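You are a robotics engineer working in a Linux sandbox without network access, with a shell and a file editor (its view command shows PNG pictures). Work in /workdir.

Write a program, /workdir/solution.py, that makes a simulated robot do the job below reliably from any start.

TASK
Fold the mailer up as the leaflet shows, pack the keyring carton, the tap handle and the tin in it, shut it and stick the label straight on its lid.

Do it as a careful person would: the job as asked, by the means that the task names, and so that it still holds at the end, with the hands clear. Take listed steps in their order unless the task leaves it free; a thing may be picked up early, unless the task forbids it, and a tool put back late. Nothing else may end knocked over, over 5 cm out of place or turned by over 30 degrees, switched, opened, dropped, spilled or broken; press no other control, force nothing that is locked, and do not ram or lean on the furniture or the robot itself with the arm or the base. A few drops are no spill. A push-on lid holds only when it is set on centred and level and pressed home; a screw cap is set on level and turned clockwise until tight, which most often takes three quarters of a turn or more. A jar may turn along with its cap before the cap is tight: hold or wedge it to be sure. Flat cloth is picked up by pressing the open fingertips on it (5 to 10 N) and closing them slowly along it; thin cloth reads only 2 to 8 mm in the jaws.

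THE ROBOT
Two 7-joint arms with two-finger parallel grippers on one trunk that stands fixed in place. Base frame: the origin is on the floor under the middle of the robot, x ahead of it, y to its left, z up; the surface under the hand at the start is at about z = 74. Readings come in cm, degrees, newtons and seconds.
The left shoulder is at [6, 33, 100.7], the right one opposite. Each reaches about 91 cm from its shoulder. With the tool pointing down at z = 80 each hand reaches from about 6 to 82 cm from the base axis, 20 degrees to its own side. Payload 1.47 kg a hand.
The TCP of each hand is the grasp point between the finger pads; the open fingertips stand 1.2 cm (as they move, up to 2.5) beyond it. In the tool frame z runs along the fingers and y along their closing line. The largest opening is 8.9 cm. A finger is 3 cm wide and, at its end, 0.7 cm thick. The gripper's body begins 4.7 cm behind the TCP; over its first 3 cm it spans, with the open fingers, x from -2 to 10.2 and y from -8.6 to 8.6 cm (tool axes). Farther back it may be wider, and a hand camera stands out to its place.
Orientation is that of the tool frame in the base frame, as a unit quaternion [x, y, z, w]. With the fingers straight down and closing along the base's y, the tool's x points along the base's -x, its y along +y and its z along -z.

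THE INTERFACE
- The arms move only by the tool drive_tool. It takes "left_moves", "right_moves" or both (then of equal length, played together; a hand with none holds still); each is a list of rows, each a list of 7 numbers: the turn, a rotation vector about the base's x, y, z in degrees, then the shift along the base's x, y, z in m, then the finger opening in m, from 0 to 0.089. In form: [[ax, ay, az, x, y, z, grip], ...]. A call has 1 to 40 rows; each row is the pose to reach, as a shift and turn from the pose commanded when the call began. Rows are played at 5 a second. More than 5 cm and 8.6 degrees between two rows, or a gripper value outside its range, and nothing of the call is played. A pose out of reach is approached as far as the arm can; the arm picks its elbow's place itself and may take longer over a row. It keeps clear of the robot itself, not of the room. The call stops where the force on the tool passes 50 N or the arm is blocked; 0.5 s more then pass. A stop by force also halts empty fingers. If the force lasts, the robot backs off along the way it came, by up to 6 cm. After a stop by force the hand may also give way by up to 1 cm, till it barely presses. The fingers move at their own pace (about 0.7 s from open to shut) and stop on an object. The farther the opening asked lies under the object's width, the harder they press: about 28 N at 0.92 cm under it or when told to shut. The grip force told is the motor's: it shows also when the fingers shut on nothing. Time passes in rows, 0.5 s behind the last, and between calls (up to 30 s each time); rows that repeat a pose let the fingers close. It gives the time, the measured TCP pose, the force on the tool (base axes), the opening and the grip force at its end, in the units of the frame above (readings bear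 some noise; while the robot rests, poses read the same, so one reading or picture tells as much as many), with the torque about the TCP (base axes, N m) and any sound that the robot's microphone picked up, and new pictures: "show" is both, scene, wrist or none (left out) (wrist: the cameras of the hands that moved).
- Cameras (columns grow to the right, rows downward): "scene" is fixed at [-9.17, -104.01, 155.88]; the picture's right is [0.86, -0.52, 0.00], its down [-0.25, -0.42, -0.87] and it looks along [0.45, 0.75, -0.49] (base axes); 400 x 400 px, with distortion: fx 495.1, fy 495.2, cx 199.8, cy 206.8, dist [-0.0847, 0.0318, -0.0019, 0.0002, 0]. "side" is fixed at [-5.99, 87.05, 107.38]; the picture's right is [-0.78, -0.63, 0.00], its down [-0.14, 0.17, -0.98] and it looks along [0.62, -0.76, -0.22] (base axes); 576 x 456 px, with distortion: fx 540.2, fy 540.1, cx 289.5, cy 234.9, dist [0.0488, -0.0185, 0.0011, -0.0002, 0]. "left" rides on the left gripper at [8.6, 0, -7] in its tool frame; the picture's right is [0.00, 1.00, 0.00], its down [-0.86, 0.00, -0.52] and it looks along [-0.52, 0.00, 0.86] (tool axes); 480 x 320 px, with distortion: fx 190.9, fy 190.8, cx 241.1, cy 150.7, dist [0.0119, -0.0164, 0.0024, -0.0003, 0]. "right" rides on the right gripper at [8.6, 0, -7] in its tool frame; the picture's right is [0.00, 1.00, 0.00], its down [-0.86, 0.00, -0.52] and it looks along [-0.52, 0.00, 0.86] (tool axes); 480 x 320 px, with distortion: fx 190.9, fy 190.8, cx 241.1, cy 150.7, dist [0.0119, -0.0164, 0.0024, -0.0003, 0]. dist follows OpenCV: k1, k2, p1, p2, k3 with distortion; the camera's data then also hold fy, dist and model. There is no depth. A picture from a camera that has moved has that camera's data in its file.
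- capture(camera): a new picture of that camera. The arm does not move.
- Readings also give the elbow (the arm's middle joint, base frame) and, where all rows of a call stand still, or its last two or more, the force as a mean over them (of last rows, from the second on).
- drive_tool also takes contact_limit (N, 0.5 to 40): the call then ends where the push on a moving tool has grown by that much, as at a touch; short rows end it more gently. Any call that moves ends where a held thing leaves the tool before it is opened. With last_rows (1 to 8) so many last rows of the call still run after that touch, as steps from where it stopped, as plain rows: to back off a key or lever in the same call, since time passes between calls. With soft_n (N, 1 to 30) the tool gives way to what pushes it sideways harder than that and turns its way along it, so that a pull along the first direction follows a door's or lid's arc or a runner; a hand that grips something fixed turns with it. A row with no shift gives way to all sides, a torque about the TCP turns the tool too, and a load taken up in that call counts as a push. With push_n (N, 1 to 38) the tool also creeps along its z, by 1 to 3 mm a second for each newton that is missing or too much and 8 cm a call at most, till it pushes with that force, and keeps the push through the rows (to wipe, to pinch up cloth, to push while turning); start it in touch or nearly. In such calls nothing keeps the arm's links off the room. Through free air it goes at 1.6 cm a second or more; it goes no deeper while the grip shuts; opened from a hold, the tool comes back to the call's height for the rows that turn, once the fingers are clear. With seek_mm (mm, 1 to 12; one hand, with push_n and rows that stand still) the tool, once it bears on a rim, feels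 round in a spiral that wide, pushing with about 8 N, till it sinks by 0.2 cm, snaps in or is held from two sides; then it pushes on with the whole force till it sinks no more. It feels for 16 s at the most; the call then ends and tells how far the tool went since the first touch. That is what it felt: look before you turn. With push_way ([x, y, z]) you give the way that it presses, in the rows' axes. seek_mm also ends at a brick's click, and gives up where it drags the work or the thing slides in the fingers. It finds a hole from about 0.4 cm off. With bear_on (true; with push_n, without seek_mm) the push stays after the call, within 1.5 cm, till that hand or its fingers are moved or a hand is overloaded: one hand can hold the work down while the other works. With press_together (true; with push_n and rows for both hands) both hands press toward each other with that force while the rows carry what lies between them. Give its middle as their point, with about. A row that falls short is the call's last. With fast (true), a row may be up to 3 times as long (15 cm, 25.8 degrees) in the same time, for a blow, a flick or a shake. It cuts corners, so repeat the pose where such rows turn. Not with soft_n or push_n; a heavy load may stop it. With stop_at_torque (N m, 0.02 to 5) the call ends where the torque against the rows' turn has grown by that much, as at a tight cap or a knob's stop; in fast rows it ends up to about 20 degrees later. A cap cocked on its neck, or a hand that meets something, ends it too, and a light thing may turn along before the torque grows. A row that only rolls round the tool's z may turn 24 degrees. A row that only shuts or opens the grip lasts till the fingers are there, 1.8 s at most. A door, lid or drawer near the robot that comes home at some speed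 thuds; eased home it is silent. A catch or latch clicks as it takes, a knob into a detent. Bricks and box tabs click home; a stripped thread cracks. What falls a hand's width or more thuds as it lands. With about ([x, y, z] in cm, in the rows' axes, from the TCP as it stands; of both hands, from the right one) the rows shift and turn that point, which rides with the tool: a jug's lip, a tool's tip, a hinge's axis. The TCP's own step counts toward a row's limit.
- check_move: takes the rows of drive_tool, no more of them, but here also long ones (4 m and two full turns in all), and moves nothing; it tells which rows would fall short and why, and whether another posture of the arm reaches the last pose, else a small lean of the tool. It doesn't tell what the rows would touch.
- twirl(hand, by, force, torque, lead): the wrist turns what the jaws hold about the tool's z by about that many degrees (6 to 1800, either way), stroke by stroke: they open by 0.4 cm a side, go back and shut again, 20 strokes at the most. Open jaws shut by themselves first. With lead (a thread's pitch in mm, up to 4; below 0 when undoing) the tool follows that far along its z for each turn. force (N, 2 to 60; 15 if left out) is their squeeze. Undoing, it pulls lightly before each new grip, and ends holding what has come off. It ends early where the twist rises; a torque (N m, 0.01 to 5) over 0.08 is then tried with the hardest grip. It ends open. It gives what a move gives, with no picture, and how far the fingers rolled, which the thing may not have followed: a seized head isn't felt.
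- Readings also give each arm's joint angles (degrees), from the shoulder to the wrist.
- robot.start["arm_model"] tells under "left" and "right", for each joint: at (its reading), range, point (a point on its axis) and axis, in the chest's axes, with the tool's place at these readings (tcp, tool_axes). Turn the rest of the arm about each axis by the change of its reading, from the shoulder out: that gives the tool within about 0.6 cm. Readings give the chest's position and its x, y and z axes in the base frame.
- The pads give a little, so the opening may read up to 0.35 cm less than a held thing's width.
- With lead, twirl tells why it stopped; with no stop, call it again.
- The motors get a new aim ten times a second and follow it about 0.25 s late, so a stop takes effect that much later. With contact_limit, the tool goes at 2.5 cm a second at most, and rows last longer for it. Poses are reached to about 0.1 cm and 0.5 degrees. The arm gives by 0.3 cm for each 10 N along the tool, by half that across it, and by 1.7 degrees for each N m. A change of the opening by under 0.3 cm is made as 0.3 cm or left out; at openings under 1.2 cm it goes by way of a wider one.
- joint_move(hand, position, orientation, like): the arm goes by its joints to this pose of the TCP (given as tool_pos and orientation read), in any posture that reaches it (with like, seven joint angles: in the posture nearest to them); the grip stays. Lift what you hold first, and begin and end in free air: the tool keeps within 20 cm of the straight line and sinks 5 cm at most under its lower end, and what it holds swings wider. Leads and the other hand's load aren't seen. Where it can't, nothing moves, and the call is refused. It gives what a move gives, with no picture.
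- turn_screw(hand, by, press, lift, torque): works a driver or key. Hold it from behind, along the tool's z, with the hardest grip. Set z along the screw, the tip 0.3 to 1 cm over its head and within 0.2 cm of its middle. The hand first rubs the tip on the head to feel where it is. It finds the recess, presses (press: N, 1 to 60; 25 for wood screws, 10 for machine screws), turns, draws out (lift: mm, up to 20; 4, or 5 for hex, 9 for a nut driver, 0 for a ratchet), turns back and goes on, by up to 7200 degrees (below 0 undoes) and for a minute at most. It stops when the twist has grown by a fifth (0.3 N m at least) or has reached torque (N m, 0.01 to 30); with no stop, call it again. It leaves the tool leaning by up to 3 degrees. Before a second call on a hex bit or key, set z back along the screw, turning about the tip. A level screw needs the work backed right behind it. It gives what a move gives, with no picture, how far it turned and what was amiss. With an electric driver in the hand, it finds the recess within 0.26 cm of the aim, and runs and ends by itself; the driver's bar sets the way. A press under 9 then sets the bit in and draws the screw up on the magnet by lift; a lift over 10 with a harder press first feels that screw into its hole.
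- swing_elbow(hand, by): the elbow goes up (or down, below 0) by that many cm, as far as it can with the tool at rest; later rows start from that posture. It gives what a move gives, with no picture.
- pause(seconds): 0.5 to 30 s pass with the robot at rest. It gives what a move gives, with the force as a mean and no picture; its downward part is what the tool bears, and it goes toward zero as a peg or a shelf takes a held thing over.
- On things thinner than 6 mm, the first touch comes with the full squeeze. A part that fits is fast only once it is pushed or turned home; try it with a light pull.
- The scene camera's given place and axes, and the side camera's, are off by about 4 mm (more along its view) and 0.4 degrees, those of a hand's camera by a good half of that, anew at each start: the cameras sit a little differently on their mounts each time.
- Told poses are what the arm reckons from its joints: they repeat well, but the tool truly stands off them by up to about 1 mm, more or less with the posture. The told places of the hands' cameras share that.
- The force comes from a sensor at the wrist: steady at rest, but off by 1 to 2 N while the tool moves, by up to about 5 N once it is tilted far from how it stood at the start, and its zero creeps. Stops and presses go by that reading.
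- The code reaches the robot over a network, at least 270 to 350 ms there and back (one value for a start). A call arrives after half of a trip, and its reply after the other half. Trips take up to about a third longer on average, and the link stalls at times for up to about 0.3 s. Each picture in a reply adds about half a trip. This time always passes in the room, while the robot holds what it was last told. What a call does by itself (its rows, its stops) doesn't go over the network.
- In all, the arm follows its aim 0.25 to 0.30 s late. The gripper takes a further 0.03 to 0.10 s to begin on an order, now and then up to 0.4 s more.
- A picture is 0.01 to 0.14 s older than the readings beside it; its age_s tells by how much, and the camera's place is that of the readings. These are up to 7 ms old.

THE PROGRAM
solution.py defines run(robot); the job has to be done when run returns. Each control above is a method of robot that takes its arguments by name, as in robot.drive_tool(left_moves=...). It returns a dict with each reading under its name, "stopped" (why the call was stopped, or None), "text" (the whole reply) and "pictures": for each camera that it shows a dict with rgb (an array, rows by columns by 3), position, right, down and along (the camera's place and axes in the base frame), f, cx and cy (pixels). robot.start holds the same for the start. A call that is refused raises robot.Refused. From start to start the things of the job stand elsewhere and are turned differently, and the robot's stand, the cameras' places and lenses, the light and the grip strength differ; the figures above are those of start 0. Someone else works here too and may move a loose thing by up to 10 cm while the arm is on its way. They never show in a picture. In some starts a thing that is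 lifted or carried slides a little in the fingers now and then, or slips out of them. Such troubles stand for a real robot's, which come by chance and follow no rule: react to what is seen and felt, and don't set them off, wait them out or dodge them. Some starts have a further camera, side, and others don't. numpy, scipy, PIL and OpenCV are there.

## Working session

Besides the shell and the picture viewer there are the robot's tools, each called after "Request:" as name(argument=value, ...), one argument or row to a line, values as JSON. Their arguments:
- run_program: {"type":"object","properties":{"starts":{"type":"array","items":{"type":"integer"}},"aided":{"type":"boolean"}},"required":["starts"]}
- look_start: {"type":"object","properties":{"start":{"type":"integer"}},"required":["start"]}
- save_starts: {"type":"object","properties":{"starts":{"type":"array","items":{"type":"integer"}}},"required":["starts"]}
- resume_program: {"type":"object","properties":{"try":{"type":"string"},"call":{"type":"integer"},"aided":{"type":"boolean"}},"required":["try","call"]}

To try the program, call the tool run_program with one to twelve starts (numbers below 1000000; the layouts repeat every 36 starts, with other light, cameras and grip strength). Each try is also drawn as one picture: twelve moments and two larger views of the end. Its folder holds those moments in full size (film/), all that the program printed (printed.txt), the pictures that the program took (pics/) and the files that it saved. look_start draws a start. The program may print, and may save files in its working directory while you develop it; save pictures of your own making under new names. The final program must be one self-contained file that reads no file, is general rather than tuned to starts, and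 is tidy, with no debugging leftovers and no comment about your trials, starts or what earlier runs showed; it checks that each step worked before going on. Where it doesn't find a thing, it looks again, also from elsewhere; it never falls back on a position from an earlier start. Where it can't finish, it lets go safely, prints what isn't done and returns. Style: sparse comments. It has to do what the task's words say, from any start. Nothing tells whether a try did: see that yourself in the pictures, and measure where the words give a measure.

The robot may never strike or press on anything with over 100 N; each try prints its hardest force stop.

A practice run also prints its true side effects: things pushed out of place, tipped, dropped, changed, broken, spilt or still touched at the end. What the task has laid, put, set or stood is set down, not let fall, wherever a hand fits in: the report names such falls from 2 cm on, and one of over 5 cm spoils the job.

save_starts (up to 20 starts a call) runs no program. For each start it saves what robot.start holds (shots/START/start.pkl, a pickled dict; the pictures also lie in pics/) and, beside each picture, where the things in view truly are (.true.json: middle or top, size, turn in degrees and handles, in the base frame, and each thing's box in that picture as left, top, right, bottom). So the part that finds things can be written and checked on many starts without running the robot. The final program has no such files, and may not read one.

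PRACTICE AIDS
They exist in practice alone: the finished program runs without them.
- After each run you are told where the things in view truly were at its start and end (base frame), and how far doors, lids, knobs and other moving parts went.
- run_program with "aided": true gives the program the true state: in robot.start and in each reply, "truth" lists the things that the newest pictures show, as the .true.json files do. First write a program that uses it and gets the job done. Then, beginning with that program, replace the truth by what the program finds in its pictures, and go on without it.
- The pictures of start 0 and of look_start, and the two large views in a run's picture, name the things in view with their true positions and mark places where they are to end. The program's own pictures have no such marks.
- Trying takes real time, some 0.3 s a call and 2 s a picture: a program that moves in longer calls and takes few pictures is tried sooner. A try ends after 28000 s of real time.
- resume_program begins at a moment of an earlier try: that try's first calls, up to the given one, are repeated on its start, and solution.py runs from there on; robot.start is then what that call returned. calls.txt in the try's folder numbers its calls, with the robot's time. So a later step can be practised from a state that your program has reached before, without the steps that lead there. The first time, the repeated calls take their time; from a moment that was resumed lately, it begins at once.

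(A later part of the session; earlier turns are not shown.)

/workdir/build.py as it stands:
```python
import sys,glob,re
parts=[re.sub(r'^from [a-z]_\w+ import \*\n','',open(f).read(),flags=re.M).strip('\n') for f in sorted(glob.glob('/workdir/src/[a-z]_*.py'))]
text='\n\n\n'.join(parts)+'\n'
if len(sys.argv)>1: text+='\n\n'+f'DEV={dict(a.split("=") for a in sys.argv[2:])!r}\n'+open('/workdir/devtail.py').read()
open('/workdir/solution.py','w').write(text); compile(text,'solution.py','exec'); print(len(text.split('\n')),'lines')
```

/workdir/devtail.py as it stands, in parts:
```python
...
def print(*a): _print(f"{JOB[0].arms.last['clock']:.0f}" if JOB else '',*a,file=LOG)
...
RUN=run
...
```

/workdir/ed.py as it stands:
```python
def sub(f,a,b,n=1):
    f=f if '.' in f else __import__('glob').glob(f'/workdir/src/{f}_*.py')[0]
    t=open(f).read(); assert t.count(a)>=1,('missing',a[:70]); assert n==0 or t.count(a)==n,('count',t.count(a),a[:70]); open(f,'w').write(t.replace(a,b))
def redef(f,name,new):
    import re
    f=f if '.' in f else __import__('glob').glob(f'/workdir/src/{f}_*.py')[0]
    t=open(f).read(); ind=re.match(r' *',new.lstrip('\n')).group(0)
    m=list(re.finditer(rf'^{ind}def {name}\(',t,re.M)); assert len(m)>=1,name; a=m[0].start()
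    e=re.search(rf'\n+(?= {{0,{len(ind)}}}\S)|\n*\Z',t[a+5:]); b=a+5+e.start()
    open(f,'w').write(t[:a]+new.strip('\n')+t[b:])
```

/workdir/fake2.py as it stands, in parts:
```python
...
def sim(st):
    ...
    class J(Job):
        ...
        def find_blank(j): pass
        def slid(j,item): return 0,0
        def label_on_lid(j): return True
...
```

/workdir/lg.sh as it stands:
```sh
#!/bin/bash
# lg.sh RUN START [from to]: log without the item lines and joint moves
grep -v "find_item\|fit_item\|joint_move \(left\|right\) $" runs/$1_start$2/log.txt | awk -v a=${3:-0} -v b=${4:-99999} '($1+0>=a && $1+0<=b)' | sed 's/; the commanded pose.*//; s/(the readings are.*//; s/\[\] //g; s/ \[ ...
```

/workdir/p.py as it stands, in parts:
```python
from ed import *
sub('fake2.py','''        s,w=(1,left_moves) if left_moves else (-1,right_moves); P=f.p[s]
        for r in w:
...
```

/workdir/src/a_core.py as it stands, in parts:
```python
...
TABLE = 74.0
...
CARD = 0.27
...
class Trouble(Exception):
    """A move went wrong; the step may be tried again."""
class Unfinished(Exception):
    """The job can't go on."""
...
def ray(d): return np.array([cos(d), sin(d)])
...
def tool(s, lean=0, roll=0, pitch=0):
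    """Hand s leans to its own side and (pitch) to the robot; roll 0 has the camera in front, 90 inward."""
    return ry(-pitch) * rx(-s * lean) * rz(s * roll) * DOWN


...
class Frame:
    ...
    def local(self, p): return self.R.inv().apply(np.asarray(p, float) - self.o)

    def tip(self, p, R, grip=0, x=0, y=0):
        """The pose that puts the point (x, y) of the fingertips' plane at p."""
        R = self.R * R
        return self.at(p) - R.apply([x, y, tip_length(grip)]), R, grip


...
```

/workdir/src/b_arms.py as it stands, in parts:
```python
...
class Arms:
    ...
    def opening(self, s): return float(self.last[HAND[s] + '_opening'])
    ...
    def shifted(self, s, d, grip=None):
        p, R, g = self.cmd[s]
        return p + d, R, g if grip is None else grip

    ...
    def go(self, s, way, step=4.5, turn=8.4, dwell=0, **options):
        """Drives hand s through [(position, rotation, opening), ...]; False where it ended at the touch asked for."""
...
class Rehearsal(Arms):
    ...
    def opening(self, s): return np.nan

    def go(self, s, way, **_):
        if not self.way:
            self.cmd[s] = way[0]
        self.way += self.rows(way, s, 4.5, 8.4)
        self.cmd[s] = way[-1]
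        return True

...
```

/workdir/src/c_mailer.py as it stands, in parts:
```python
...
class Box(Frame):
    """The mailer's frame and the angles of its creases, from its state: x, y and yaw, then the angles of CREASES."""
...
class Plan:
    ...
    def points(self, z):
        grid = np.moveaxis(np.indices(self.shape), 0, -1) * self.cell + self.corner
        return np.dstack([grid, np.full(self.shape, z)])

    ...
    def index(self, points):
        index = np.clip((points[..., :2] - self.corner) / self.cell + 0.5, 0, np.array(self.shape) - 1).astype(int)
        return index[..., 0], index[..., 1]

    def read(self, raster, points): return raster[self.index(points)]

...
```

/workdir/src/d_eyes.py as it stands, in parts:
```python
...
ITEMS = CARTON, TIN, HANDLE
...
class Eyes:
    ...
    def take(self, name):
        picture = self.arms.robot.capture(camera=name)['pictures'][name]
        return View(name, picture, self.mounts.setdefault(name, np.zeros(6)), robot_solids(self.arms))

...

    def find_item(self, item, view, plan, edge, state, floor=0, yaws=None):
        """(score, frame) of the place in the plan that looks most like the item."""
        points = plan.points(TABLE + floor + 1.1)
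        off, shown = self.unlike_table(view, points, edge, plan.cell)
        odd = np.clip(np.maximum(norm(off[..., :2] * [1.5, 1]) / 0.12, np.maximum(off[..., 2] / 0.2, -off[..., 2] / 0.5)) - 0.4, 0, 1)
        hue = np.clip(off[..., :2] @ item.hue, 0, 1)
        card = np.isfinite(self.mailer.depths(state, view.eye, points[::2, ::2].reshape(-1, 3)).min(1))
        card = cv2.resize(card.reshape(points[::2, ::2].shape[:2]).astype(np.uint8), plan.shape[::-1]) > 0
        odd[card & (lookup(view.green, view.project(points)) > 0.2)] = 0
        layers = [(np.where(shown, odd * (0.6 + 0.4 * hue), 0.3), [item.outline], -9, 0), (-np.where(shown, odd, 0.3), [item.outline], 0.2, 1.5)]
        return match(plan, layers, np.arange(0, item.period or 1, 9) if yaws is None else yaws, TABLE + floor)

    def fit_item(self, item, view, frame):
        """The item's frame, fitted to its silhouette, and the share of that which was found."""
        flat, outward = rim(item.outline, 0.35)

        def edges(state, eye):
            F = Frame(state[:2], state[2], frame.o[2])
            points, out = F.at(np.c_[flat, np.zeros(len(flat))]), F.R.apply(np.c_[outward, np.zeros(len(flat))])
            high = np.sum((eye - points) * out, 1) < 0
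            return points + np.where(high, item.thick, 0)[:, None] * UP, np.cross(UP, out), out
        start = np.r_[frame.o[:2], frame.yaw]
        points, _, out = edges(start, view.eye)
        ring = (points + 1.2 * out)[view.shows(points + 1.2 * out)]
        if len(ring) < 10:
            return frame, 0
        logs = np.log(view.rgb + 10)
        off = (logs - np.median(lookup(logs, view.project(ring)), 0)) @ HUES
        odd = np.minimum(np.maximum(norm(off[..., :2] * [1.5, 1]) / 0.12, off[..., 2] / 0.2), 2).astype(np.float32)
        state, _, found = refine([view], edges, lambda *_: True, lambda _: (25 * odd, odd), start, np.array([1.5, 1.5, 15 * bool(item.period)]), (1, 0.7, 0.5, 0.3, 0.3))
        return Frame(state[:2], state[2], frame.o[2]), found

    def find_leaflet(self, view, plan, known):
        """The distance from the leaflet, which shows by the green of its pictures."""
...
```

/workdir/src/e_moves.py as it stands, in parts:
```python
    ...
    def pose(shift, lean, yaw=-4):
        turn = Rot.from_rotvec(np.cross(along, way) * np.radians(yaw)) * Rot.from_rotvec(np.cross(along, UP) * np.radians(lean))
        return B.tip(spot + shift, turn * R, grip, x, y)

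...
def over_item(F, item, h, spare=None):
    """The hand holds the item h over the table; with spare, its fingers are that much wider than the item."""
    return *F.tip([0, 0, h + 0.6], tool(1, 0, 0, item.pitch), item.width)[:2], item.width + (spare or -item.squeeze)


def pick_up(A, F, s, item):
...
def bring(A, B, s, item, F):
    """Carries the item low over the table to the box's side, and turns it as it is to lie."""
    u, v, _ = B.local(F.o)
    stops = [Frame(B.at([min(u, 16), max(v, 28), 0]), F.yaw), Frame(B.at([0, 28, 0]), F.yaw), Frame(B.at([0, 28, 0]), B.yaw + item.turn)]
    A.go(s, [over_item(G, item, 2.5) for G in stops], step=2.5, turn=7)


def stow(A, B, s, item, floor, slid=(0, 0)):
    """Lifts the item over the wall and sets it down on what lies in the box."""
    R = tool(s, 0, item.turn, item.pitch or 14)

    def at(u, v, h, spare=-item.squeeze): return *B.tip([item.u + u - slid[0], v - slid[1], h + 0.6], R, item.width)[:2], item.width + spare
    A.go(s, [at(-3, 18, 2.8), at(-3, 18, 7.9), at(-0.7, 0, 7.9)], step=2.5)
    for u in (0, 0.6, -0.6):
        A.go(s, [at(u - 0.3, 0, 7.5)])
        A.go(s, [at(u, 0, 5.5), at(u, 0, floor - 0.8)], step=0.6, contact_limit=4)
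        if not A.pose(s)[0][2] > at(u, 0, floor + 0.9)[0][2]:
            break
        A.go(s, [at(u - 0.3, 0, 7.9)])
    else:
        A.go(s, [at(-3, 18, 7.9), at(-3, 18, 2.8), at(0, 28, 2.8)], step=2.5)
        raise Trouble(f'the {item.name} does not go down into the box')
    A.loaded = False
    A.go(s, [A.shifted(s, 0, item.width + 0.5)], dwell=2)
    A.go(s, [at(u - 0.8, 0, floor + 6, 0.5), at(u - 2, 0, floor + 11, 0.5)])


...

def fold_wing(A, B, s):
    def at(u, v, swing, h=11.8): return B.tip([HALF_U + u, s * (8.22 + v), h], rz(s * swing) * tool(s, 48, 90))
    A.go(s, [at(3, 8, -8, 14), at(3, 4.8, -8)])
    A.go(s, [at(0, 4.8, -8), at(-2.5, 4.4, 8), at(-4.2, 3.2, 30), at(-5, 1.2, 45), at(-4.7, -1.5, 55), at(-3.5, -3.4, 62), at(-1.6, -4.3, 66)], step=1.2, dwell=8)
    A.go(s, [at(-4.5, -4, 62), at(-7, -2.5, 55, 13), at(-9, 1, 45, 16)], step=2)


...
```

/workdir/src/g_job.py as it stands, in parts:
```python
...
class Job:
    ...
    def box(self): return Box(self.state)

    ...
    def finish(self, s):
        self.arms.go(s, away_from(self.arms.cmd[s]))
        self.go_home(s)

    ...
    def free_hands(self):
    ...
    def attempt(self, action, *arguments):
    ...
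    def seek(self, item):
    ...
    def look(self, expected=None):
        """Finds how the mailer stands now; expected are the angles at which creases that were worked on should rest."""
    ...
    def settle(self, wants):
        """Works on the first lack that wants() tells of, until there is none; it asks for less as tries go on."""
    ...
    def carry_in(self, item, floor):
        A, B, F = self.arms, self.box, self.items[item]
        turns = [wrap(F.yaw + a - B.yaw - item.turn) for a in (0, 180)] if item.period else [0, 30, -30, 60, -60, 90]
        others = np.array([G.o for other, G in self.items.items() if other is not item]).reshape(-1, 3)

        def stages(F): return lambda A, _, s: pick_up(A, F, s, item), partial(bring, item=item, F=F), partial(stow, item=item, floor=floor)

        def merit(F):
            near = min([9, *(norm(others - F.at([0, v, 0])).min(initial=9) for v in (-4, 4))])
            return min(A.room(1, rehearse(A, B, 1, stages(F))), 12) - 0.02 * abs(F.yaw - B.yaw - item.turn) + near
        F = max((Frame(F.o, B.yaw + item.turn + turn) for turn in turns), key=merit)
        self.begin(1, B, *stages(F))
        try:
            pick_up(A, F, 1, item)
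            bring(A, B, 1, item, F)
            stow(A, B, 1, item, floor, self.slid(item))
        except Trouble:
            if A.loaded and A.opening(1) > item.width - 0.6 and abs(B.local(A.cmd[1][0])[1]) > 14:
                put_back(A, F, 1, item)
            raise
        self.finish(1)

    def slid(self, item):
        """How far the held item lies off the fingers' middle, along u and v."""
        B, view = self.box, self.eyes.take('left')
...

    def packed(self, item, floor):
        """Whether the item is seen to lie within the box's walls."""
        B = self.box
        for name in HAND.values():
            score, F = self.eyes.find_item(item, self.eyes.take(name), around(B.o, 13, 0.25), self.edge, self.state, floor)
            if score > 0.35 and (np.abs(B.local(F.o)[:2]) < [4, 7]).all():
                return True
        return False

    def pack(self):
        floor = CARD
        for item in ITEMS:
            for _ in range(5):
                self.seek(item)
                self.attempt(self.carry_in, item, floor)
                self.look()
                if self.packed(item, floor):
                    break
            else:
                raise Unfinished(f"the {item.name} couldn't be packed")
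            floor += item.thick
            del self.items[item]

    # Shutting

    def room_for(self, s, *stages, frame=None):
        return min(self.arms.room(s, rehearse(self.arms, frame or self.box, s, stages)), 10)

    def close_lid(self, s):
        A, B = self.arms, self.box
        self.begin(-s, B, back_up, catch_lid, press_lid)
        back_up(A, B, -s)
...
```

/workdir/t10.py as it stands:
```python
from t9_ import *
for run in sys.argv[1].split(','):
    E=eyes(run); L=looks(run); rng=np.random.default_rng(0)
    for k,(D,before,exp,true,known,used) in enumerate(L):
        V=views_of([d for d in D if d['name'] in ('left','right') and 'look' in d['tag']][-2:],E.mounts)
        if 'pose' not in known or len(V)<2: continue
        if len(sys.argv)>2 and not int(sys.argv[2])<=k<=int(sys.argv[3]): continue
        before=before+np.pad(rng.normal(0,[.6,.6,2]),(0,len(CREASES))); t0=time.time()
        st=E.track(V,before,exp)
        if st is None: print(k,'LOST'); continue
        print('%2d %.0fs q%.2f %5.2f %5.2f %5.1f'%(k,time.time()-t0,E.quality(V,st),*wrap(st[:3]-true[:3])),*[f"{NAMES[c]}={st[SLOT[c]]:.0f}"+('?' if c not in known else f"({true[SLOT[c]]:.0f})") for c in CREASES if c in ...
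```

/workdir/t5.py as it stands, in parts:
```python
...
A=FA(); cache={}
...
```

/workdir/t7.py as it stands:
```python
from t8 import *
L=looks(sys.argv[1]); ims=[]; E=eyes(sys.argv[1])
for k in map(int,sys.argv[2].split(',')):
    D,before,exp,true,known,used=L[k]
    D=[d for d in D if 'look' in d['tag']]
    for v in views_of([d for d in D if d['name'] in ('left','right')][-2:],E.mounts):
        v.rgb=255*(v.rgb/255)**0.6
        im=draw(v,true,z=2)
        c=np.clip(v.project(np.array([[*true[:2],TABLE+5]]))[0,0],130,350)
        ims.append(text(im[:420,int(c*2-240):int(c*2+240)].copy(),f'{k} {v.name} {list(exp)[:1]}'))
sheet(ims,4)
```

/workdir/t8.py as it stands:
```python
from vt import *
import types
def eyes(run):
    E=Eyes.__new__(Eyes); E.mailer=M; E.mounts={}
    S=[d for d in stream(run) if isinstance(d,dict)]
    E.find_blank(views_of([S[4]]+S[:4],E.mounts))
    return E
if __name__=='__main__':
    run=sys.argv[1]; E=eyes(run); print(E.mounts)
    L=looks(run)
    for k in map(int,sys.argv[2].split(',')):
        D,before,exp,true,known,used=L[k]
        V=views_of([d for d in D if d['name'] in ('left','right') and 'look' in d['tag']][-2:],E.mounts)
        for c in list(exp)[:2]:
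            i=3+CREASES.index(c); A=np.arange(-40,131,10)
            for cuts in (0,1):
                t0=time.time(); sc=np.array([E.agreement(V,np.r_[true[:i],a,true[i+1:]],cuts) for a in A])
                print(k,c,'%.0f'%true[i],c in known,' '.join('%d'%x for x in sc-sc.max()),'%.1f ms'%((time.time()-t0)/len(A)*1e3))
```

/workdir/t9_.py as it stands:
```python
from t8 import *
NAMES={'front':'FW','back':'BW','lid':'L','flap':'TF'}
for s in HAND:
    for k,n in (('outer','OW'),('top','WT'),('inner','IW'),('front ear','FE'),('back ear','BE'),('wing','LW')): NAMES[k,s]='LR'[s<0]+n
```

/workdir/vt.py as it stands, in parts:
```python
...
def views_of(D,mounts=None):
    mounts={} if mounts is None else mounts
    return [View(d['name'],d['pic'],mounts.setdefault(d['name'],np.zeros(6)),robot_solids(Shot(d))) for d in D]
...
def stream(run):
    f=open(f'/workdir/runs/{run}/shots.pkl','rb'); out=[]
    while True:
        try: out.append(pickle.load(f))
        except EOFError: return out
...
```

View /tmp/m.png

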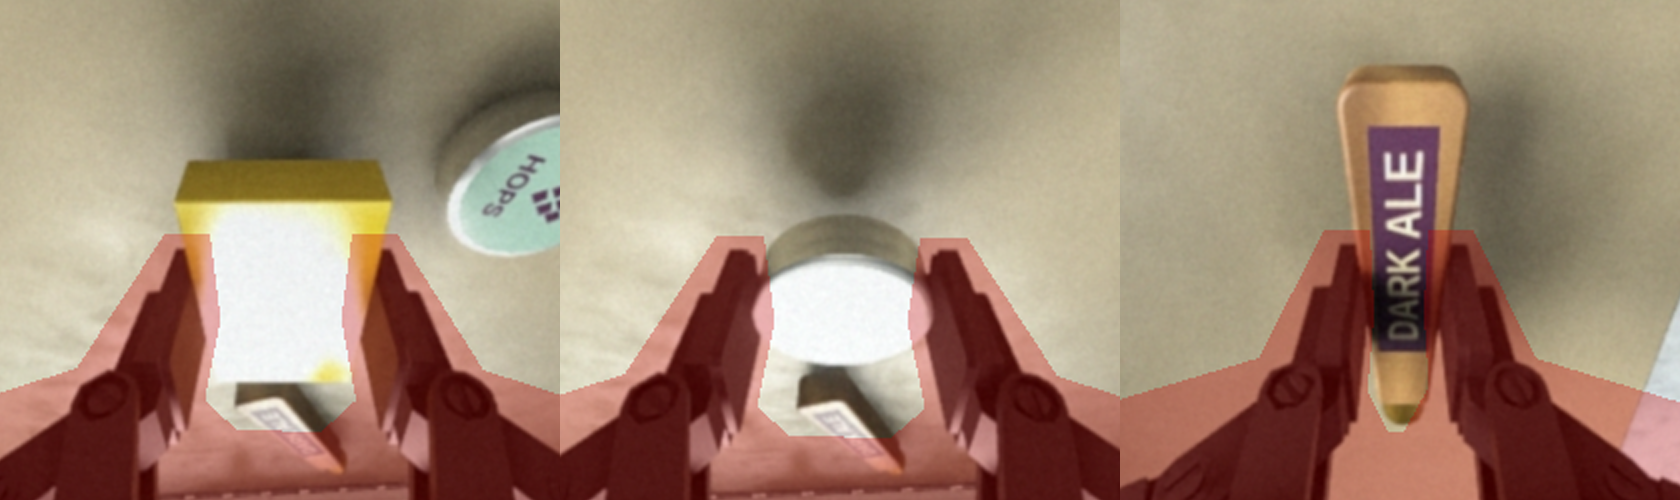

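```bash
cd /workdir && python3 - <<'E'
from ed import *
t=open('src/e_moves.py').read()
a=t.index('def stow('); b=t.index('def fold_wing(')
t=t[:a]+'''def over_box(B, item, u, v, h, spare=None):
    return *B.tip([item.u + u, v, h + 0.6], tool(1, 0, item.turn, item.pitch or 14), item.width)[:2], item.width + (spare or -item.squeeze)


def stow(A, B, s, item, floor, slid=(0, 0)):
    """Lifts the item over the wall and sets it down on what lies in the box."""
    def at(u, v, *rest): return over_box(B, item, u - slid[0], v - slid[1], *rest)
    A.go(s, [at(-3, 18, 2.8), at(-3, 18, 8.4), at(-0.7, 0, 8.4)], step=2.5)
    for u in (0, 0.6, -0.6):
        A.go(s, [at(u - 0.3, 0, 7.8)])
        A.go(s, [at(u, 0, 5.5), at(u, 0, floor - 0.8)], step=0.6, contact_limit=4)
        if not A.pose(s)[0][2] > at(u, 0, floor + 1)[0][2]:
            break
        A.go(s, [at(u - 0.3, 0, 8.4)])
    else:
        raise Trouble(f'the {item.name} does not go down into the box')
    A.loaded = False
    A.go(s, [A.shifted(s, 0, item.width + 0.5)], dwell=2)
    A.go(s, [at(u - 0.8, 0, floor + 6, 0.5), at(u - 2, 0, floor + 11, 0.5)])


def put_back(A, B, s, item, F):
    u, v, _ = B.local(A.cmd[s][0])
    if abs(v) < 16:
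        A.go(s, [over_box(B, item, *p) for p in ((u - item.u, v, 8.4), (-3, 18, 8.4), (-3, 18, 2.8))], step=2.5)
    A.go(s, [over_item(F, item, 2.5)], step=2.5)
    A.go(s, [over_item(F, item, -0.5)], step=0.6, contact_limit=4)
    A.loaded = False
    A.go(s, [A.shifted(s, 0, item.width + 2)], dwell=2)


'''+t[b:]
open('src/e_moves.py','w').write(t)
sub('g',"""        try:
            pick_up(A, F, 1, item)
            bring(A, B, 1, item, F)
            stow(A, B, 1, item, floor, self.slid(item))
        except Trouble:
            if A.loaded and A.opening(1) > item.width - 0.6 and abs(B.local(A.cmd[1][0])[1]) > 14:
                put_back(A, F, 1, item)
            raise
        self.finish(1)
""","""        try:
            pick_up(A, F, 1, item)
            bring(A, B, 1, item, F)
            stow(A, B, 1, item, floor, self.slid(item, self.items[item].yaw - F.yaw))
        except Trouble:
            if A.loaded and A.opening(1) > item.width - item.squeeze + 0.4:
                put_back(A, B, 1, item, F)
            elif (np.abs(B.local(A.cmd[1][0])[:2]) < [4, 7]).all():
                return
            raise
""")
redef('g','slid','''
    def slid(self, item, turn):
        """How far the held item lies off the fingers' middle, along u and v."""
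        B = self.box
        held = Frame(B.at([0, 28, 0]), B.yaw + item.turn + turn, TABLE + 2.5)
        F, found = self.eyes.fit_item(item, self.eyes.take('left'), held, 1.5)
        off = B.R.inv().apply(F.o - held.o)[:2] @ ray(item.turn) * (found > 0.35)
        if abs(off) > 1.5:
            raise Trouble(f'the {item.name} lies off centre in the fingers')
        return off * ray(item.turn)
''')
t=open('src/g_job.py').read()
a=t.index('    def packed('); b=t.index('    # Shutting')
t=t[:a]+'''    def pack(self):
        floor = CARD
        for item in ITEMS:
            for _ in range(5):
                self.seek(item)
                done = self.attempt(self.carry_in, item, floor)
                self.free_hands()
                self.look()
                if done:
                    break
            else:
                raise Unfinished(f"the {item.name} couldn't be packed")
            floor += item.thick
            del self.items[item]

'''+t[b:]
open('src/g_job.py','w').write(t)
sub('d',"def fit_item(self, item, view, frame):","def fit_item(self, item, view, frame, reach=1):")
sub('d',"(1, 0.7, 0.5, 0.3, 0.3))\n        return Frame(state[:2], state[2], frame.o[2]), found\n\n    def find_leaflet","(reach, 0.7, 0.5, 0.3, 0.3))\n        return Frame(state[:2], state[2], frame.o[2]), found\n\n    def find_leaflet")
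sub('d',"def find_item(self, item, view, plan, edge, state, floor=0, yaws=None):","def find_item(self, item, view, plan, edge, state):")
sub('d',"plan.points(TABLE + floor + 1.1)","plan.points(TABLE + 1.1)")
sub('d',"np.arange(0, item.period or 1, 9) if yaws is None else yaws, TABLE + floor)","np.arange(0, item.period or 1, 9), TABLE)")
sub('fake2.py',"def slid(j,item): return 0,0","def slid(j,item,turn): return 0,0")
E
cat > t11.py <<'E'
from t9_ import *
run='049_start1'; E=eyes(run); S=[d for d in stream(run) if isinstance(d,dict)]
for d,item in zip([d for d in S if 'slid' in d['tag']],ITEMS):
    v=views_of([d],E.mounts)[0]; t=d['truth'][item.name]; T=Frame(t['centre'],t['yaw'],TABLE+2.5)
    for du in (-2,-1.2,-.6,0,.6,1.2,2):
        B=Box(d['state']); a=B.yaw+item.turn
        F,f=E.fit_item(item,v,Frame(T.o[:2]+du*ray(a),T.yaw,TABLE+2.5),1.5); print('%.2f/%.2f'%((F.o-T.o)[:2]@ray(a),f),end='  ')
    print()
E
python3 t11.py; python3 fake2.py 0 1 3 9 14 & python3 fake2.py 17 21 24 35 5; wait
```

```text
-0.13/0.72  -0.12/0.87  -0.10/0.87  -0.11/0.79  -0.11/0.87  -0.03/0.58  1.31/0.35  
-0.19/0.32  -0.00/0.32  0.05/0.30  0.07/0.42  1.73/0.37  2.06/0.39  1.62/0.34  
-0.50/0.50  0.02/0.80  0.03/0.81  0.03/0.81  0.03/0.81  0.07/0.49  1.42/0.47  
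0 T842 jm19 cpu14 (30, 20) (30, 0) {'fold_back_earR': (1, 'j1')}
17 T884 jm19 cpu16 (30, 0) {}
1 T812 jm15 cpu12 (15, 0) {}
21 T856 jm15 cpu14 (30, 0) {'stowL': (0, 'ey')}
3 T795 jm12 cpu12 (30, 0) {'dragL': (-2, 'fast')}
24 T823 jm20 cpu13 (30, 0) {}
9 T950 jm16 cpu17 (30, 0) {}
35 T864 jm21 cpu14 (88, 60) (88, 0) {}
14 T831 jm17 cpu14 (15, 0) {}
5 T789 jm19 cpu12 (0, 0) {}
```

```bash
cd /workdir && python3 - <<'E'
from ed import *
sub('g',"(found > 0.35)","(found > 0.55)")
E
python3 build.py dev snap=tuck_flap,catch_lid,press_lid
```

```text
1840 lines
```

Request:
run_program(
  starts=[36,39,45,60,71],
  aided=true,
)

```text
start 36: the program ran to its end; ended at 613 s after 297 calls; force stops 0; side effects: none; picture: runs/050_start36/film.png
truly, at the start (base frame, cm): mailer middle [41.9, -0.4, 74.1], turned -100.0 degrees; keyring carton middle [64.9, 17.5, 74.8], turned 1.0 degrees; mailer inside top [42.3, -0.4, 74.3], turned -100.0 degrees; tap handle middle [52.5, 32.3, 74.9], turned 118.0 degrees; tin middle [35.6, 27.1, 74.9], turned 21.0 degrees; label middle [54.5, -34.6, 81.6], turned -61.0 degrees; mailer left inner wall middle [45.3, 19.5, 74.1], turned to -0.0 degrees (shut 90.0, open 0.0); mailer left wall top middle [44.7, 15.9, 74.1], turned to -0.0 degrees (shut 90.0, open 0.0); mailer left outer wall middle [44.1, 12.2, 74.1], turned to -0.0 degrees (shut 90.0, open 0.0); mailer right outer wall middle [39.7, -12.9, 74.1], turned to -0.0 degrees (shut 90.0, open 0.0); mailer right wall top middle [39.0, -16.6, 74.1], turned to -0.0 degrees (shut 90.0, open 0.0); mailer right front ear middle [31.7, -10.0, 74.1], turned to -0.0 degrees (shut 90.0, open 0.0); mailer right inner wall middle [38.4, -20.2, 74.1], turned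 to -0.0 degrees (shut 90.0, open 0.0); mailer left front ear middle [35.5, 12.2, 74.1], turned to -0.0 degrees (shut 90.0, open 0.0); mailer right back ear middle [48.2, -12.9, 74.1], turned to 0.0 degrees (shut 90.0, open 0.0); mailer left back ear middle [52.1, 9.3, 74.1], turned to 0.0 degrees (shut 90.0, open 0.0)
truly, at the end (base frame, cm): mailer middle [45.0, 4.2, 74.1], turned -96.0 degrees; keyring carton middle [65.5, 36.8, 74.8], turned 3.0 degrees; mailer inside top [45.4, 4.2, 74.3], turned -96.0 degrees; tap handle middle [55.0, 36.0, 74.9], turned 118.0 degrees; tin middle [35.6, 27.1, 74.9], turned 21.0 degrees; label middle [54.5, -34.6, 81.6], turned -61.0 degrees; mailer left wall top middle [46.4, 17.8, 79.7], turned to 53.4 degrees (shut 90.0, open 0.0); mailer right lid wing middle [50.2, -7.1, 85.8], turned to 1.0 degrees (shut 90.0, open 0.0); mailer left lid wing middle [52.4, 14.2, 85.8], turned to 0.9 degrees (shut 90.0, open 0.0); mailer left inner wall middle [46.1, 14.6, 81.0], turned to 58.6 degrees (shut 90.0, open 0.0); mailer right front ear middle [37.7, -6.3, 77.2], turned to -0.0 degrees (shut 90.0, open 0.0); mailer left front ear middle [42.0, 13.6, 77.9], turned to 88.6 degrees (shut 90.0, open 0.0); mailer left outer wall middle [46.2, 15.7, 76.8], turned to 49.9 degrees (shut 90.0, open 0.0); mailer right inner wall middle [42.9, -15.8, 74.2], turned to 0.1 degrees (shut 90.0, open 0.0); mailer right wall top middle [43.3, -12.2, 74.2], turned to -0.2 degrees (shut 90.0, open 0.0); mailer tuck flap middle [52.2, 3.5, 93.9], turned to 0.0 degrees (shut 90.0, open 0.0)
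truly, parts that move: mailer left inner wall turns from 90 (shut) to 0 (open) degrees: -0 at the start, -0 to 102.3 on the way, 58.6 at the end; mailer left wall top turns from 90 (shut) to 0 (open) degrees: -0 at the start, -0.9 to 99.1 on the way, 53.4 at the end; mailer left outer wall turns from 90 (shut) to 0 (open) degrees: -0 at the start, -0.6 to 90.4 on the way, 49.9 at the end; mailer right outer wall turns from 90 (shut) to 0 (open) degrees: -0 at the start, -0 to 0.2 on the way, 0 at the end; mailer right wall top turns from 90 (shut) to 0 (open) degrees: -0 at the start, -0.9 to 0.8 on the way, -0.2 at the end; mailer right front ear turns from 90 (shut) to 0 (open) degrees: -0 at the start, -0 to -0 on the way, -0 at the end; mailer right inner wall turns from 90 (shut) to 0 (open) degrees: -0 at the start, -0 to 1 on the way, 0.1 at the end; mailer left front ear turns from 90 (shut) to 0 (open) degrees: -0 at the start, -0 to 169.1 on the way, 88.6 at the end
613 Stopped, because the crease ('inner', 1) doesn't stay bent. Not done: folding the mailer, packing, shutting the lid, labelling.

start 39: the program ran to its end; ended at 470 s after 239 calls; force stops 4, the hardest at 50 N; side effects: none; picture: runs/050_start39/film.png
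truly, at the start (base frame, cm): mailer middle [57.7, 13.0, 74.1], turned -64.0 degrees; keyring carton middle [60.6, 46.0, 74.8], turned 128.0 degrees; mailer inside top [58.0, 13.2, 74.3], turned -64.0 degrees; tap handle middle [77.8, 49.0, 74.9], turned -71.0 degrees; tin middle [83.6, 36.9, 74.9], turned -82.0 degrees; label middle [74.5, -15.8, 81.6], turned -63.0 degrees; mailer left inner wall middle [48.7, 31.1, 74.1], turned to -0.0 degrees (shut 90.0, open 0.0); mailer left wall top middle [50.4, 27.8, 74.1], turned to -0.0 degrees (shut 90.0, open 0.0); mailer left outer wall middle [52.0, 24.5, 74.1], turned to -0.0 degrees (shut 90.0, open 0.0); mailer right front ear middle [55.1, -0.8, 74.1], turned to -0.0 degrees (shut 90.0, open 0.0); mailer left front ear middle [45.1, 19.4, 74.1], turned to -0.0 degrees (shut 90.0, open 0.0); mailer front wall middle [50.0, 9.3, 74.1], turned to 0.0 degrees (shut 90.0, open 0.0); mailer left back ear middle [60.2, 26.9, 74.1], turned to 0.0 degrees (shut 90.0, open 0.0); mailer right outer wall middle [63.3, 1.6, 74.1], turned to -0.0 degrees (shut 90.0, open 0.0); mailer right wall top middle [65.0, -1.8, 74.1], turned to -0.0 degrees (shut 90.0, open 0.0); mailer right inner wall middle [66.6, -5.0, 74.1], turned to -0.0 degrees (shut 90.0, open 0.0)
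truly, at the end (base frame, cm): mailer middle [49.9, 7.2, 74.2], turned -84.0 degrees; keyring carton middle [58.2, 46.5, 74.8], turned 129.0 degrees; mailer inside top [50.3, 7.2, 74.3], turned -84.0 degrees; tap handle middle [64.1, 55.4, 74.9], turned -71.0 degrees; tin middle [66.6, 39.0, 74.9], turned -82.0 degrees; label middle [74.5, -15.8, 81.5], turned -63.0 degrees; mailer left front ear middle [40.8, 17.6, 75.9], turned to 0.0 degrees (shut 90.0, open 0.0); mailer right front ear middle [43.2, -4.8, 75.9], turned to 0.1 degrees (shut 90.0, open 0.0); mailer left inner wall middle [47.8, 27.2, 74.2], turned to 0.5 degrees (shut 90.0, open 0.0); mailer right inner wall middle [52.0, -12.8, 74.2], turned to -0.0 degrees (shut 90.0, open 0.0); mailer left wall top middle [48.1, 23.6, 74.2], turned to -0.5 degrees (shut 90.0, open 0.0); mailer right wall top middle [51.7, -9.2, 74.2], turned to -0.0 degrees (shut 90.0, open 0.0); mailer left outer wall middle [48.5, 19.9, 74.2], turned to 0.0 degrees (shut 90.0, open 0.0); mailer right outer wall middle [51.3, -5.5, 74.2], turned to 0.0 degrees (shut 90.0, open 0.0); mailer left back ear middle [56.7, 19.3, 75.6], turned to 0.2 degrees (shut 90.0, open 0.0); mailer right back ear middle [59.1, -3.1, 75.5], turned to 0.2 degrees (shut 90.0, open 0.0)
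truly, parts that move: mailer left inner wall turns from 90 (shut) to 0 (open) degrees: -0 at the start, -0 to 1 on the way, 0.5 at the end; mailer left wall top turns from 90 (shut) to 0 (open) degrees: -0 at the start, -0.9 to -0 on the way, -0.5 at the end; mailer left outer wall turns from 90 (shut) to 0 (open) degrees: -0 at the start, -0 to 0.2 on the way, 0 at the end; mailer right front ear turns from 90 (shut) to 0 (open) degrees: -0 at the start, -0 to 0.2 on the way, 0.1 at the end; mailer left front ear turns from 90 (shut) to 0 (open) degrees: -0 at the start, -0 to 0.1 on the way, 0 at the end; mailer front wall turns from 90 (shut) to 0 (open) degrees: 0 at the start, 0 to 67.7 on the way, 32.3 at the end; mailer left back ear turns from 90 (shut) to 0 (open) degrees: 0 at the start, 0 to 0.3 on the way, 0.2 at the end; mailer right outer wall turns from 90 (shut) to 0 (open) degrees: -0 at the start, -0 to 0.2 on the way, 0 at the end
470 Stopped, because the crease back doesn't stay bent. Not done: folding the mailer, packing, shutting the lid, labelling.

start 45: the program ran to its end; ended at 554 s after 284 calls; force stops 0; side effects: none; picture: runs/050_start45/film.png
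truly, at the start (base frame, cm): mailer middle [68.9, 0.5, 74.1], turned 110.0 degrees; keyring carton middle [74.9, 39.1, 74.8], turned -81.0 degrees; mailer inside top [68.5, 0.4, 74.3], turned 110.0 degrees; tap handle middle [55.7, 21.9, 74.9], turned 49.0 degrees; tin middle [55.7, 34.2, 74.9], turned 52.0 degrees; label middle [60.6, -31.8, 81.6], turned -76.0 degrees; mailer tuck flap middle [45.4, -7.9, 74.1], turned to -0.0 degrees (shut 90.0, open 0.0); mailer lid middle [52.9, -5.2, 74.1], turned to -0.0 degrees (shut 90.0, open 0.0); mailer right lid wing middle [49.4, 4.9, 74.1], turned to 0.0 degrees (shut 90.0, open 0.0); mailer left lid wing middle [56.6, -15.2, 74.1], turned to 0.0 degrees (shut 90.0, open 0.0); mailer back wall middle [60.8, -2.4, 74.1], turned to -0.0 degrees (shut 90.0, open 0.0); mailer right back ear middle [57.2, 8.3, 74.1], turned to 0.0 degrees (shut 90.0, open 0.0); mailer left back ear middle [64.8, -12.9, 74.1], turned to 0.0 degrees (shut 90.0, open 0.0); label feeder middle [66.5, -30.2, 77.7], turned -76.0 degrees; mailer right outer wall middle [64.6, 12.5, 74.1], turned to -0.0 degrees (shut 90.0, open 0.0); mailer right inner wall middle [62.1, 19.5, 74.1], turned to -0.0 degrees (shut 90.0, open 0.0)
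truly, at the end (base frame, cm): mailer middle [52.3, 15.3, 74.2], turned -93.0 degrees; keyring carton middle [63.8, 54.0, 74.8], turned -80.0 degrees; mailer inside top [52.7, 15.2, 74.3], turned -93.0 degrees; tap handle middle [67.0, 44.9, 74.9], turned 36.0 degrees; tin middle [53.5, 49.6, 74.9], turned 52.0 degrees; label middle [60.6, -31.8, 81.6], turned -76.0 degrees; label feeder middle [66.5, -30.2, 77.7], turned -76.0 degrees; mailer left outer wall middle [52.9, 28.0, 74.2], turned to 0.0 degrees (shut 90.0, open 0.0); mailer left wall top middle [53.1, 31.7, 74.2], turned to 0.1 degrees (shut 90.0, open 0.0); mailer left front ear middle [44.5, 27.0, 74.2], turned to 0.3 degrees (shut 90.0, open 0.0); mailer left back ear middle [61.3, 26.1, 74.2], turned to 0.5 degrees (shut 90.0, open 0.0); mailer left inner wall middle [53.3, 35.4, 74.2], turned to 0.0 degrees (shut 90.0, open 0.0); mailer front wall middle [43.8, 15.7, 74.2], turned to 0.0 degrees (shut 90.0, open 0.0); mailer back wall middle [60.8, 14.8, 74.2], turned to 0.0 degrees (shut 90.0, open 0.0); mailer left lid wing middle [69.7, 25.1, 74.2], turned to 0.3 degrees (shut 90.0, open 0.0); mailer lid middle [69.2, 14.4, 74.2], turned to -0.0 degrees (shut 90.0, open 0.0)
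truly, parts that move: mailer tuck flap turns from 90 (shut) to 0 (open) degrees: -0 at the start, -0 to 0.2 on the way, 0.2 at the end; mailer lid turns from 90 (shut) to 0 (open) degrees: -0 at the start, -0 to -0 on the way, -0 at the end; mailer right lid wing turns from 90 (shut) to 0 (open) degrees: 0 at the start, 0 to 0.5 on the way, 0.5 at the end; mailer left lid wing turns from 90 (shut) to 0 (open) degrees: 0 at the start, 0 to 0.3 on the way, 0.3 at the end; mailer back wall turns from 90 (shut) to 0 (open) degrees: -0 at the start, -0 to -0 on the way, 0 at the end; mailer right back ear turns from 90 (shut) to 0 (open) degrees: 0 at the start, 0 to 0.4 on the way, 0.1 at the end; mailer left back ear turns from 90 (shut) to 0 (open) degrees: 0 at the start, 0 to 0.5 on the way, 0.5 at the end; mailer right outer wall turns from 90 (shut) to 0 (open) degrees: -0 at the start, -0 to -0 on the way, 0 at the end
554 Stopped, because the mailer couldn't be brought within reach. Not done: folding the mailer, packing, shutting the lid, labelling.

start 60: the program ran to its end; ended at 560 s after 273 calls; force stops 0; side effects: none; picture: runs/050_start60/film.png
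truly, at the start (base frame, cm): mailer middle [46.1, 0.5, 74.1], turned -88.0 degrees; keyring carton middle [74.3, 19.4, 74.8], turned -31.0 degrees; mailer inside top [46.5, 0.5, 74.3], turned -88.0 degrees; tap handle middle [49.0, 35.2, 74.9], turned 17.0 degrees; tin middle [56.3, 21.4, 74.9], turned 36.0 degrees; label middle [60.1, -34.8, 81.6], turned -126.0 degrees; mailer right outer wall middle [46.6, -12.2, 74.1], turned to -0.0 degrees (shut 90.0, open 0.0); mailer right wall top middle [46.7, -16.0, 74.1], turned to -0.0 degrees (shut 90.0, open 0.0); mailer right front ear middle [38.1, -11.1, 74.1], turned to -0.0 degrees (shut 90.0, open 0.0); mailer right back ear middle [54.9, -10.4, 74.1], turned to 0.0 degrees (shut 90.0, open 0.0); mailer right inner wall middle [46.9, -19.6, 74.1], turned to -0.0 degrees (shut 90.0, open 0.0); mailer front wall middle [37.6, 0.2, 74.1], turned to -0.0 degrees (shut 90.0, open 0.0); mailer back wall middle [54.6, 0.8, 74.1], turned to -0.0 degrees (shut 90.0, open 0.0); mailer right lid wing middle [63.4, -9.5, 74.1], turned to 0.0 degrees (shut 90.0, open 0.0); mailer lid middle [63.0, 1.2, 74.1], turned to -0.0 degrees (shut 90.0, open 0.0); mailer left front ear middle [37.2, 11.4, 74.1], turned to -0.0 degrees (shut 90.0, open 0.0)
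truly, at the end (base frame, cm): mailer middle [48.1, 0.4, 74.1], turned -82.0 degrees; keyring carton middle [67.3, 23.9, 74.8], turned -31.0 degrees; mailer inside top [48.5, 0.4, 74.3], turned -82.0 degrees; tap handle middle [49.0, 35.2, 74.9], turned 17.0 degrees; tin middle [56.8, 28.4, 74.9], turned 36.0 degrees; label middle [60.1, -34.8, 81.6], turned -126.0 degrees; mailer left inner wall middle [46.4, 11.8, 81.5], turned to 45.3 degrees (shut 90.0, open 0.0); mailer left lid wing middle [52.2, 11.8, 85.9], turned to 0.9 degrees (shut 90.0, open 0.0); mailer right lid wing middle [55.3, -9.4, 85.9], turned to 1.0 degrees (shut 90.0, open 0.0); mailer left wall top middle [46.0, 14.5, 79.2], turned to 53.4 degrees (shut 90.0, open 0.0); mailer right front ear middle [43.5, -11.7, 77.2], turned to 0.0 degrees (shut 90.0, open 0.0); mailer left front ear middle [42.7, 8.6, 78.0], turned to 91.0 degrees (shut 90.0, open 0.0); mailer left outer wall middle [46.4, 12.1, 76.5], turned to 43.4 degrees (shut 90.0, open 0.0); mailer right inner wall middle [51.0, -19.5, 74.2], turned to 0.2 degrees (shut 90.0, open 0.0); mailer tuck flap middle [54.3, 1.3, 93.9], turned to 0.0 degrees (shut 90.0, open 0.0); mailer right wall top middle [50.5, -15.9, 74.2], turned to -0.2 degrees (shut 90.0, open 0.0)
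truly, parts that move: mailer right outer wall turns from 90 (shut) to 0 (open) degrees: -0 at the start, -0 to 0.3 on the way, 0 at the end; mailer right wall top turns from 90 (shut) to 0 (open) degrees: -0 at the start, -1 to 1.1 on the way, -0.2 at the end; mailer right front ear turns from 90 (shut) to 0 (open) degrees: -0 at the start, -0 to 0.1 on the way, 0 at the end; mailer right back ear turns from 90 (shut) to 0 (open) degrees: 0 at the start, -69.7 to 162.8 on the way, 87.3 at the end; mailer right inner wall turns from 90 (shut) to 0 (open) degrees: -0 at the start, -0 to 1.1 on the way, 0.2 at the end; mailer front wall turns from 90 (shut) to 0 (open) degrees: -0 at the start, -0 to 129.4 on the way, 70.3 at the end; mailer back wall turns from 90 (shut) to 0 (open) degrees: -0 at the start, -0 to 160.2 on the way, 86.7 at the end; mailer right lid wing turns from 90 (shut) to 0 (open) degrees: 0 at the start, 0 to 1.8 on the way, 1 at the end
560 Stopped, because the crease ('inner', 1) doesn't stay bent. Not done: folding the mailer, packing, shutting the lid, labelling.

start 71: the program ran to its end; ended at 749 s after 383 calls; force stops 0; side effects: none; picture: runs/050_start71/film.png
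truly, at the start (base frame, cm): mailer middle [56.0, -12.9, 74.1], turned -102.0 degrees; keyring carton middle [74.3, 12.4, 74.8], turned -136.0 degrees; mailer inside top [56.4, -13.0, 74.3], turned -102.0 degrees; tap handle middle [55.4, 22.2, 74.9], turned -75.0 degrees; tin middle [46.3, 15.3, 74.9], turned 63.0 degrees; label middle [71.9, -47.3, 81.6], turned -51.0 degrees; mailer left front ear middle [50.1, -0.2, 74.1], turned to -0.0 degrees (shut 90.0, open 0.0); mailer left inner wall middle [60.2, 6.8, 74.1], turned to -0.0 degrees (shut 90.0, open 0.0); mailer left wall top middle [59.4, 3.2, 74.1], turned to -0.0 degrees (shut 90.0, open 0.0); mailer left outer wall middle [58.6, -0.5, 74.1], turned to -0.0 degrees (shut 90.0, open 0.0); mailer right front ear middle [45.5, -22.2, 74.1], turned to -0.0 degrees (shut 90.0, open 0.0); mailer front wall middle [47.7, -11.2, 74.1], turned to 0.0 degrees (shut 90.0, open 0.0); mailer right outer wall middle [53.4, -25.4, 74.1], turned to -0.0 degrees (shut 90.0, open 0.0); mailer right wall top middle [52.6, -29.1, 74.1], turned to -0.0 degrees (shut 90.0, open 0.0); mailer right inner wall middle [51.8, -32.6, 74.1], turned to -0.0 degrees (shut 90.0, open 0.0); mailer left back ear middle [66.5, -3.7, 74.1], turned to 0.0 degrees (shut 90.0, open 0.0)
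truly, at the end (base frame, cm): mailer middle [50.7, -6.5, 74.1], turned -98.0 degrees; keyring carton middle [67.5, 33.9, 74.8], turned -135.0 degrees; mailer inside top [51.1, -6.5, 74.3], turned -98.0 degrees; tap handle middle [61.0, 24.0, 74.9], turned -75.0 degrees; tin middle [46.4, 28.8, 74.9], turned 63.0 degrees; label middle [71.9, -47.3, 81.6], turned -51.0 degrees; mailer left inner wall middle [52.1, 4.3, 82.1], turned to 36.8 degrees (shut 90.0, open 0.0); mailer left lid wing middle [57.2, 3.5, 85.9], turned to 0.9 degrees (shut 90.0, open 0.0); mailer right lid wing middle [54.4, -17.8, 85.9], turned to 1.0 degrees (shut 90.0, open 0.0); mailer left wall top middle [52.5, 7.0, 79.8], turned to 54.3 degrees (shut 90.0, open 0.0); mailer right wall top middle [49.5, -15.4, 80.9], turned to 93.3 degrees (shut 90.0, open 0.0); mailer left front ear middle [49.0, 2.7, 77.4], turned to 91.8 degrees (shut 90.0, open 0.0); mailer left outer wall middle [52.2, 4.9, 76.8], turned to 50.6 degrees (shut 90.0, open 0.0); mailer right front ear middle [46.7, -15.0, 77.4], turned to 89.5 degrees (shut 90.0, open 0.0); mailer tuck flap middle [55.8, -7.2, 94.0], turned to 0.0 degrees (shut 90.0, open 0.0); mailer right outer wall middle [49.5, -15.8, 77.6], turned to 89.6 degrees (shut 90.0, open 0.0)
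truly, parts that move: mailer left front ear turns from 90 (shut) to 0 (open) degrees: -0 at the start, -0 to 172 on the way, 91.8 at the end; mailer left inner wall turns from 90 (shut) to 0 (open) degrees: -0 at the start, -0 to 70.7 on the way, 36.8 at the end; mailer left wall top turns from 90 (shut) to 0 (open) degrees: -0 at the start, -0.9 to 99 on the way, 54.3 at the end; mailer left outer wall turns from 90 (shut) to 0 (open) degrees: -0 at the start, -0 to 90.4 on the way, 50.6 at the end; mailer right front ear turns from 90 (shut) to 0 (open) degrees: -0 at the start, -0 to 171.3 on the way, 89.5 at the end; mailer front wall turns from 90 (shut) to 0 (open) degrees: 0 at the start, 0 to 131.1 on the way, 89.8 at the end; mailer right outer wall turns from 90 (shut) to 0 (open) degrees: -0 at the start, -0.6 to 90.4 on the way, 89.6 at the end; mailer right wall top turns from 90 (shut) to 0 (open) degrees: -0 at the start, -0.9 to 97.7 on the way, 93.3 at the end
749 Stopped, because the crease ('inner', 1) doesn't stay bent. Not done: folding the mailer, packing, shutting the lid, labelling.
```

```bash
cd /workdir && W=190 ./lg.sh 050 36 | grep -v label
```

```text
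11 BLANK [42.0, -0.3, 350.2] err [0.1, 0.1, 0.2]
11   OVERRIDE item
11 GOAL [42.0, 6.0, -10.0] 1 edge 26.25
11 DRAG tap handle [55.0, 36.0]
31   slide L 0,0,0 -1,0,6 -1,0,6 0,0,0
34 DRAG keyring carton [65.5, 37.5]
53   slide L 0,0,0 -2,0,5 -2,1,6 0,0,0
77   slide L 0,0,0 -1,0,4 -2,0,7
83   slide R 0,0,0 0,-1,3 -2,-1,7
84   slide L 0,0,0
86   slide R 0,0,0
94 BLANK [42.3, 4.7, 349.8] err [0.0, -0.1, -0.2]
104 BLANK [42.4, 4.7, 349.8] err [0.2, -0.1, -0.0]
117   hold_base R 0,0,0 -2,-3,11 -5,-9,27
117 LOOK @42.5,4.8,350 q0.97
132   lift_front L 0,0,0 -2,-1,7
132   STOP stopped in row 1 (left hand): the held thing left the tool
150   lift_front L -6,-1,9 -4,0,4 -4,-1,-1 -5,-1,-1 -4,1,2 0,0,0
152 LOOK @42.8,5.0,350 q0.96 FW=32
186   lift_back L 0,0,0 -3,0,6 5,1,3 6,1,0 3,3,0 6,2,0 2,0,1 0,0,0
189 LOOK @42.8,5.2,350 q0.93 err 0.2,0.1,0.5 BW=23
200   hold_side L 0,0,0 -4,2,21 -4,1,24
200   STOP stopped in row 3 (right hand): the held thing left the tool
208 LOOK @42.9,5.0,350 q0.97 L=8(1)
240   fold_back R 1,0,0 2,-2,26 0,0,0
242 LOOK @42.9,5.1,350 q0.87 BW=93 LBE=-25(-28) RBE=-21?
262   fold_back_ear R 0,0,0 -1,1,-1 0,0,-1
270 LOOK @42.9,5.1,350 q0.89 BW=77 RBE=89?
284   hold_side R 0,0,0 -1,-2,16 -1,-4,26g7.3
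288 LOOK @42.8,5.1,350 q0.87
307   fold_back_ear L 0,0,0 0,1,0 0,1,0
310 LOOK @42.8,5.2,350 q0.86 BW=73 LBE=87?
331   square_back L 3,1,0 0,0,0
340 LOOK @42.6,5.2,350 q0.90 BW=94
359   fold_front L -2,-1,2 0,0,0
362 LOOK @43.0,5.2,349 q0.86 FW=71
378   hold_front R 0,0,3g0.3 -2,-3,15g0.3
378 LOOK @43.4,5.1,349 q0.92 FW=89
396   fold_front_ear L 0,0,0 1,0,0 0,0,0
398 LOOK @43.5,5.1,349 q0.93 err 0.2,0.0,0.9 LFE=98(90)
431   raise_side L 0,0,0 -1,0,5 -1,6,5 1,5,0 -1,6,0 0,4,0 0,2,0 1,2,1 0,1,1 -1,0,1 0,1,2
431 LOOK @43.6,5.2,349 q0.85 err 0.3,0.1,-0.2 LOW=89 LWT=25(85) LIW=5(10) LFE=98(90)
431   OVERRIDE [8]
447   close_side L 1,0,1 1,2,4 2,-2,3g1.7 0,0,0
452   seat_side L 0,0,0 -11,6,33 0,0,0
454 LOOK @43.5,5.2,350 q0.91 LOW=50? LWT=69? LIW=44(59) LFE=97(89)
454   OVERRIDE [9]
484   raise_side L 0,0,0 -4,1,14 -1,5,10 0,1,4 -1,0,1 0,0,0 0,0,0 0,0,0 0,0,0 0,0,0 0,0,0
484 LOOK @43.5,5.2,349 q0.96 err 0.2,0.0,0.2 LOW=49 LWT=65(54) LIW=50(59) LFE=97(89)
484 Trouble: the side has not come up
497 LOOK @43.7,4.9,351 q0.94 LOW=50 LWT=76(54) LIW=36(59) LFE=97(89)
497   OVERRIDE [8, 9]
506   hold_front R 0,0,0g0.3 -1,-3,12g0.3
506 LOOK @44.1,4.8,351 q0.92 err 0.3,-0.0,0.9 FW=89 LFE=97(89)
538   raise_side L 0,-1,3 -5,1,18 -4,9,14 -4,7,10 0,3,2 0,3,1 0,1,-3 0,1,-3 0,1,-3 0,1,-3 0,1,-3
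538 LOOK @44.1,4.8,351 q0.96 LOW=48 LWT=60(54) LIW=54(59) LFE=96(89)
538 Trouble: the side has not come up
550 LOOK @44.5,4.7,353 q0.95 LOW=50 LWT=75(54) LIW=37(59) LFE=96(89)
550   OVERRIDE [8, 9]
561   hold_front R 1,1,3g0.3 -1,-3,13g0.3
561 LOOK @44.8,4.4,353 q0.94 err 0.2,-0.1,0.7 FW=88 LFE=96(89)
595   raise_side L 0,1,-2 -2,2,7 0,3,4 0,1,0 0,0,0 0,1,-1 0,1,0 0,1,-1 1,1,-1 0,0,0 0,1,0
595 LOOK @44.9,4.5,353 q0.96 err 0.3,-0.0,0.7 LOW=48 LWT=59(53) LIW=55(59) LFE=96(89)
595 Trouble: the side has not come up
608 LOOK @45.1,4.3,354 q0.94 LOW=50 LWT=75(53) LIW=37(59) LFE=96(89)
608   OVERRIDE [8, 9]
```

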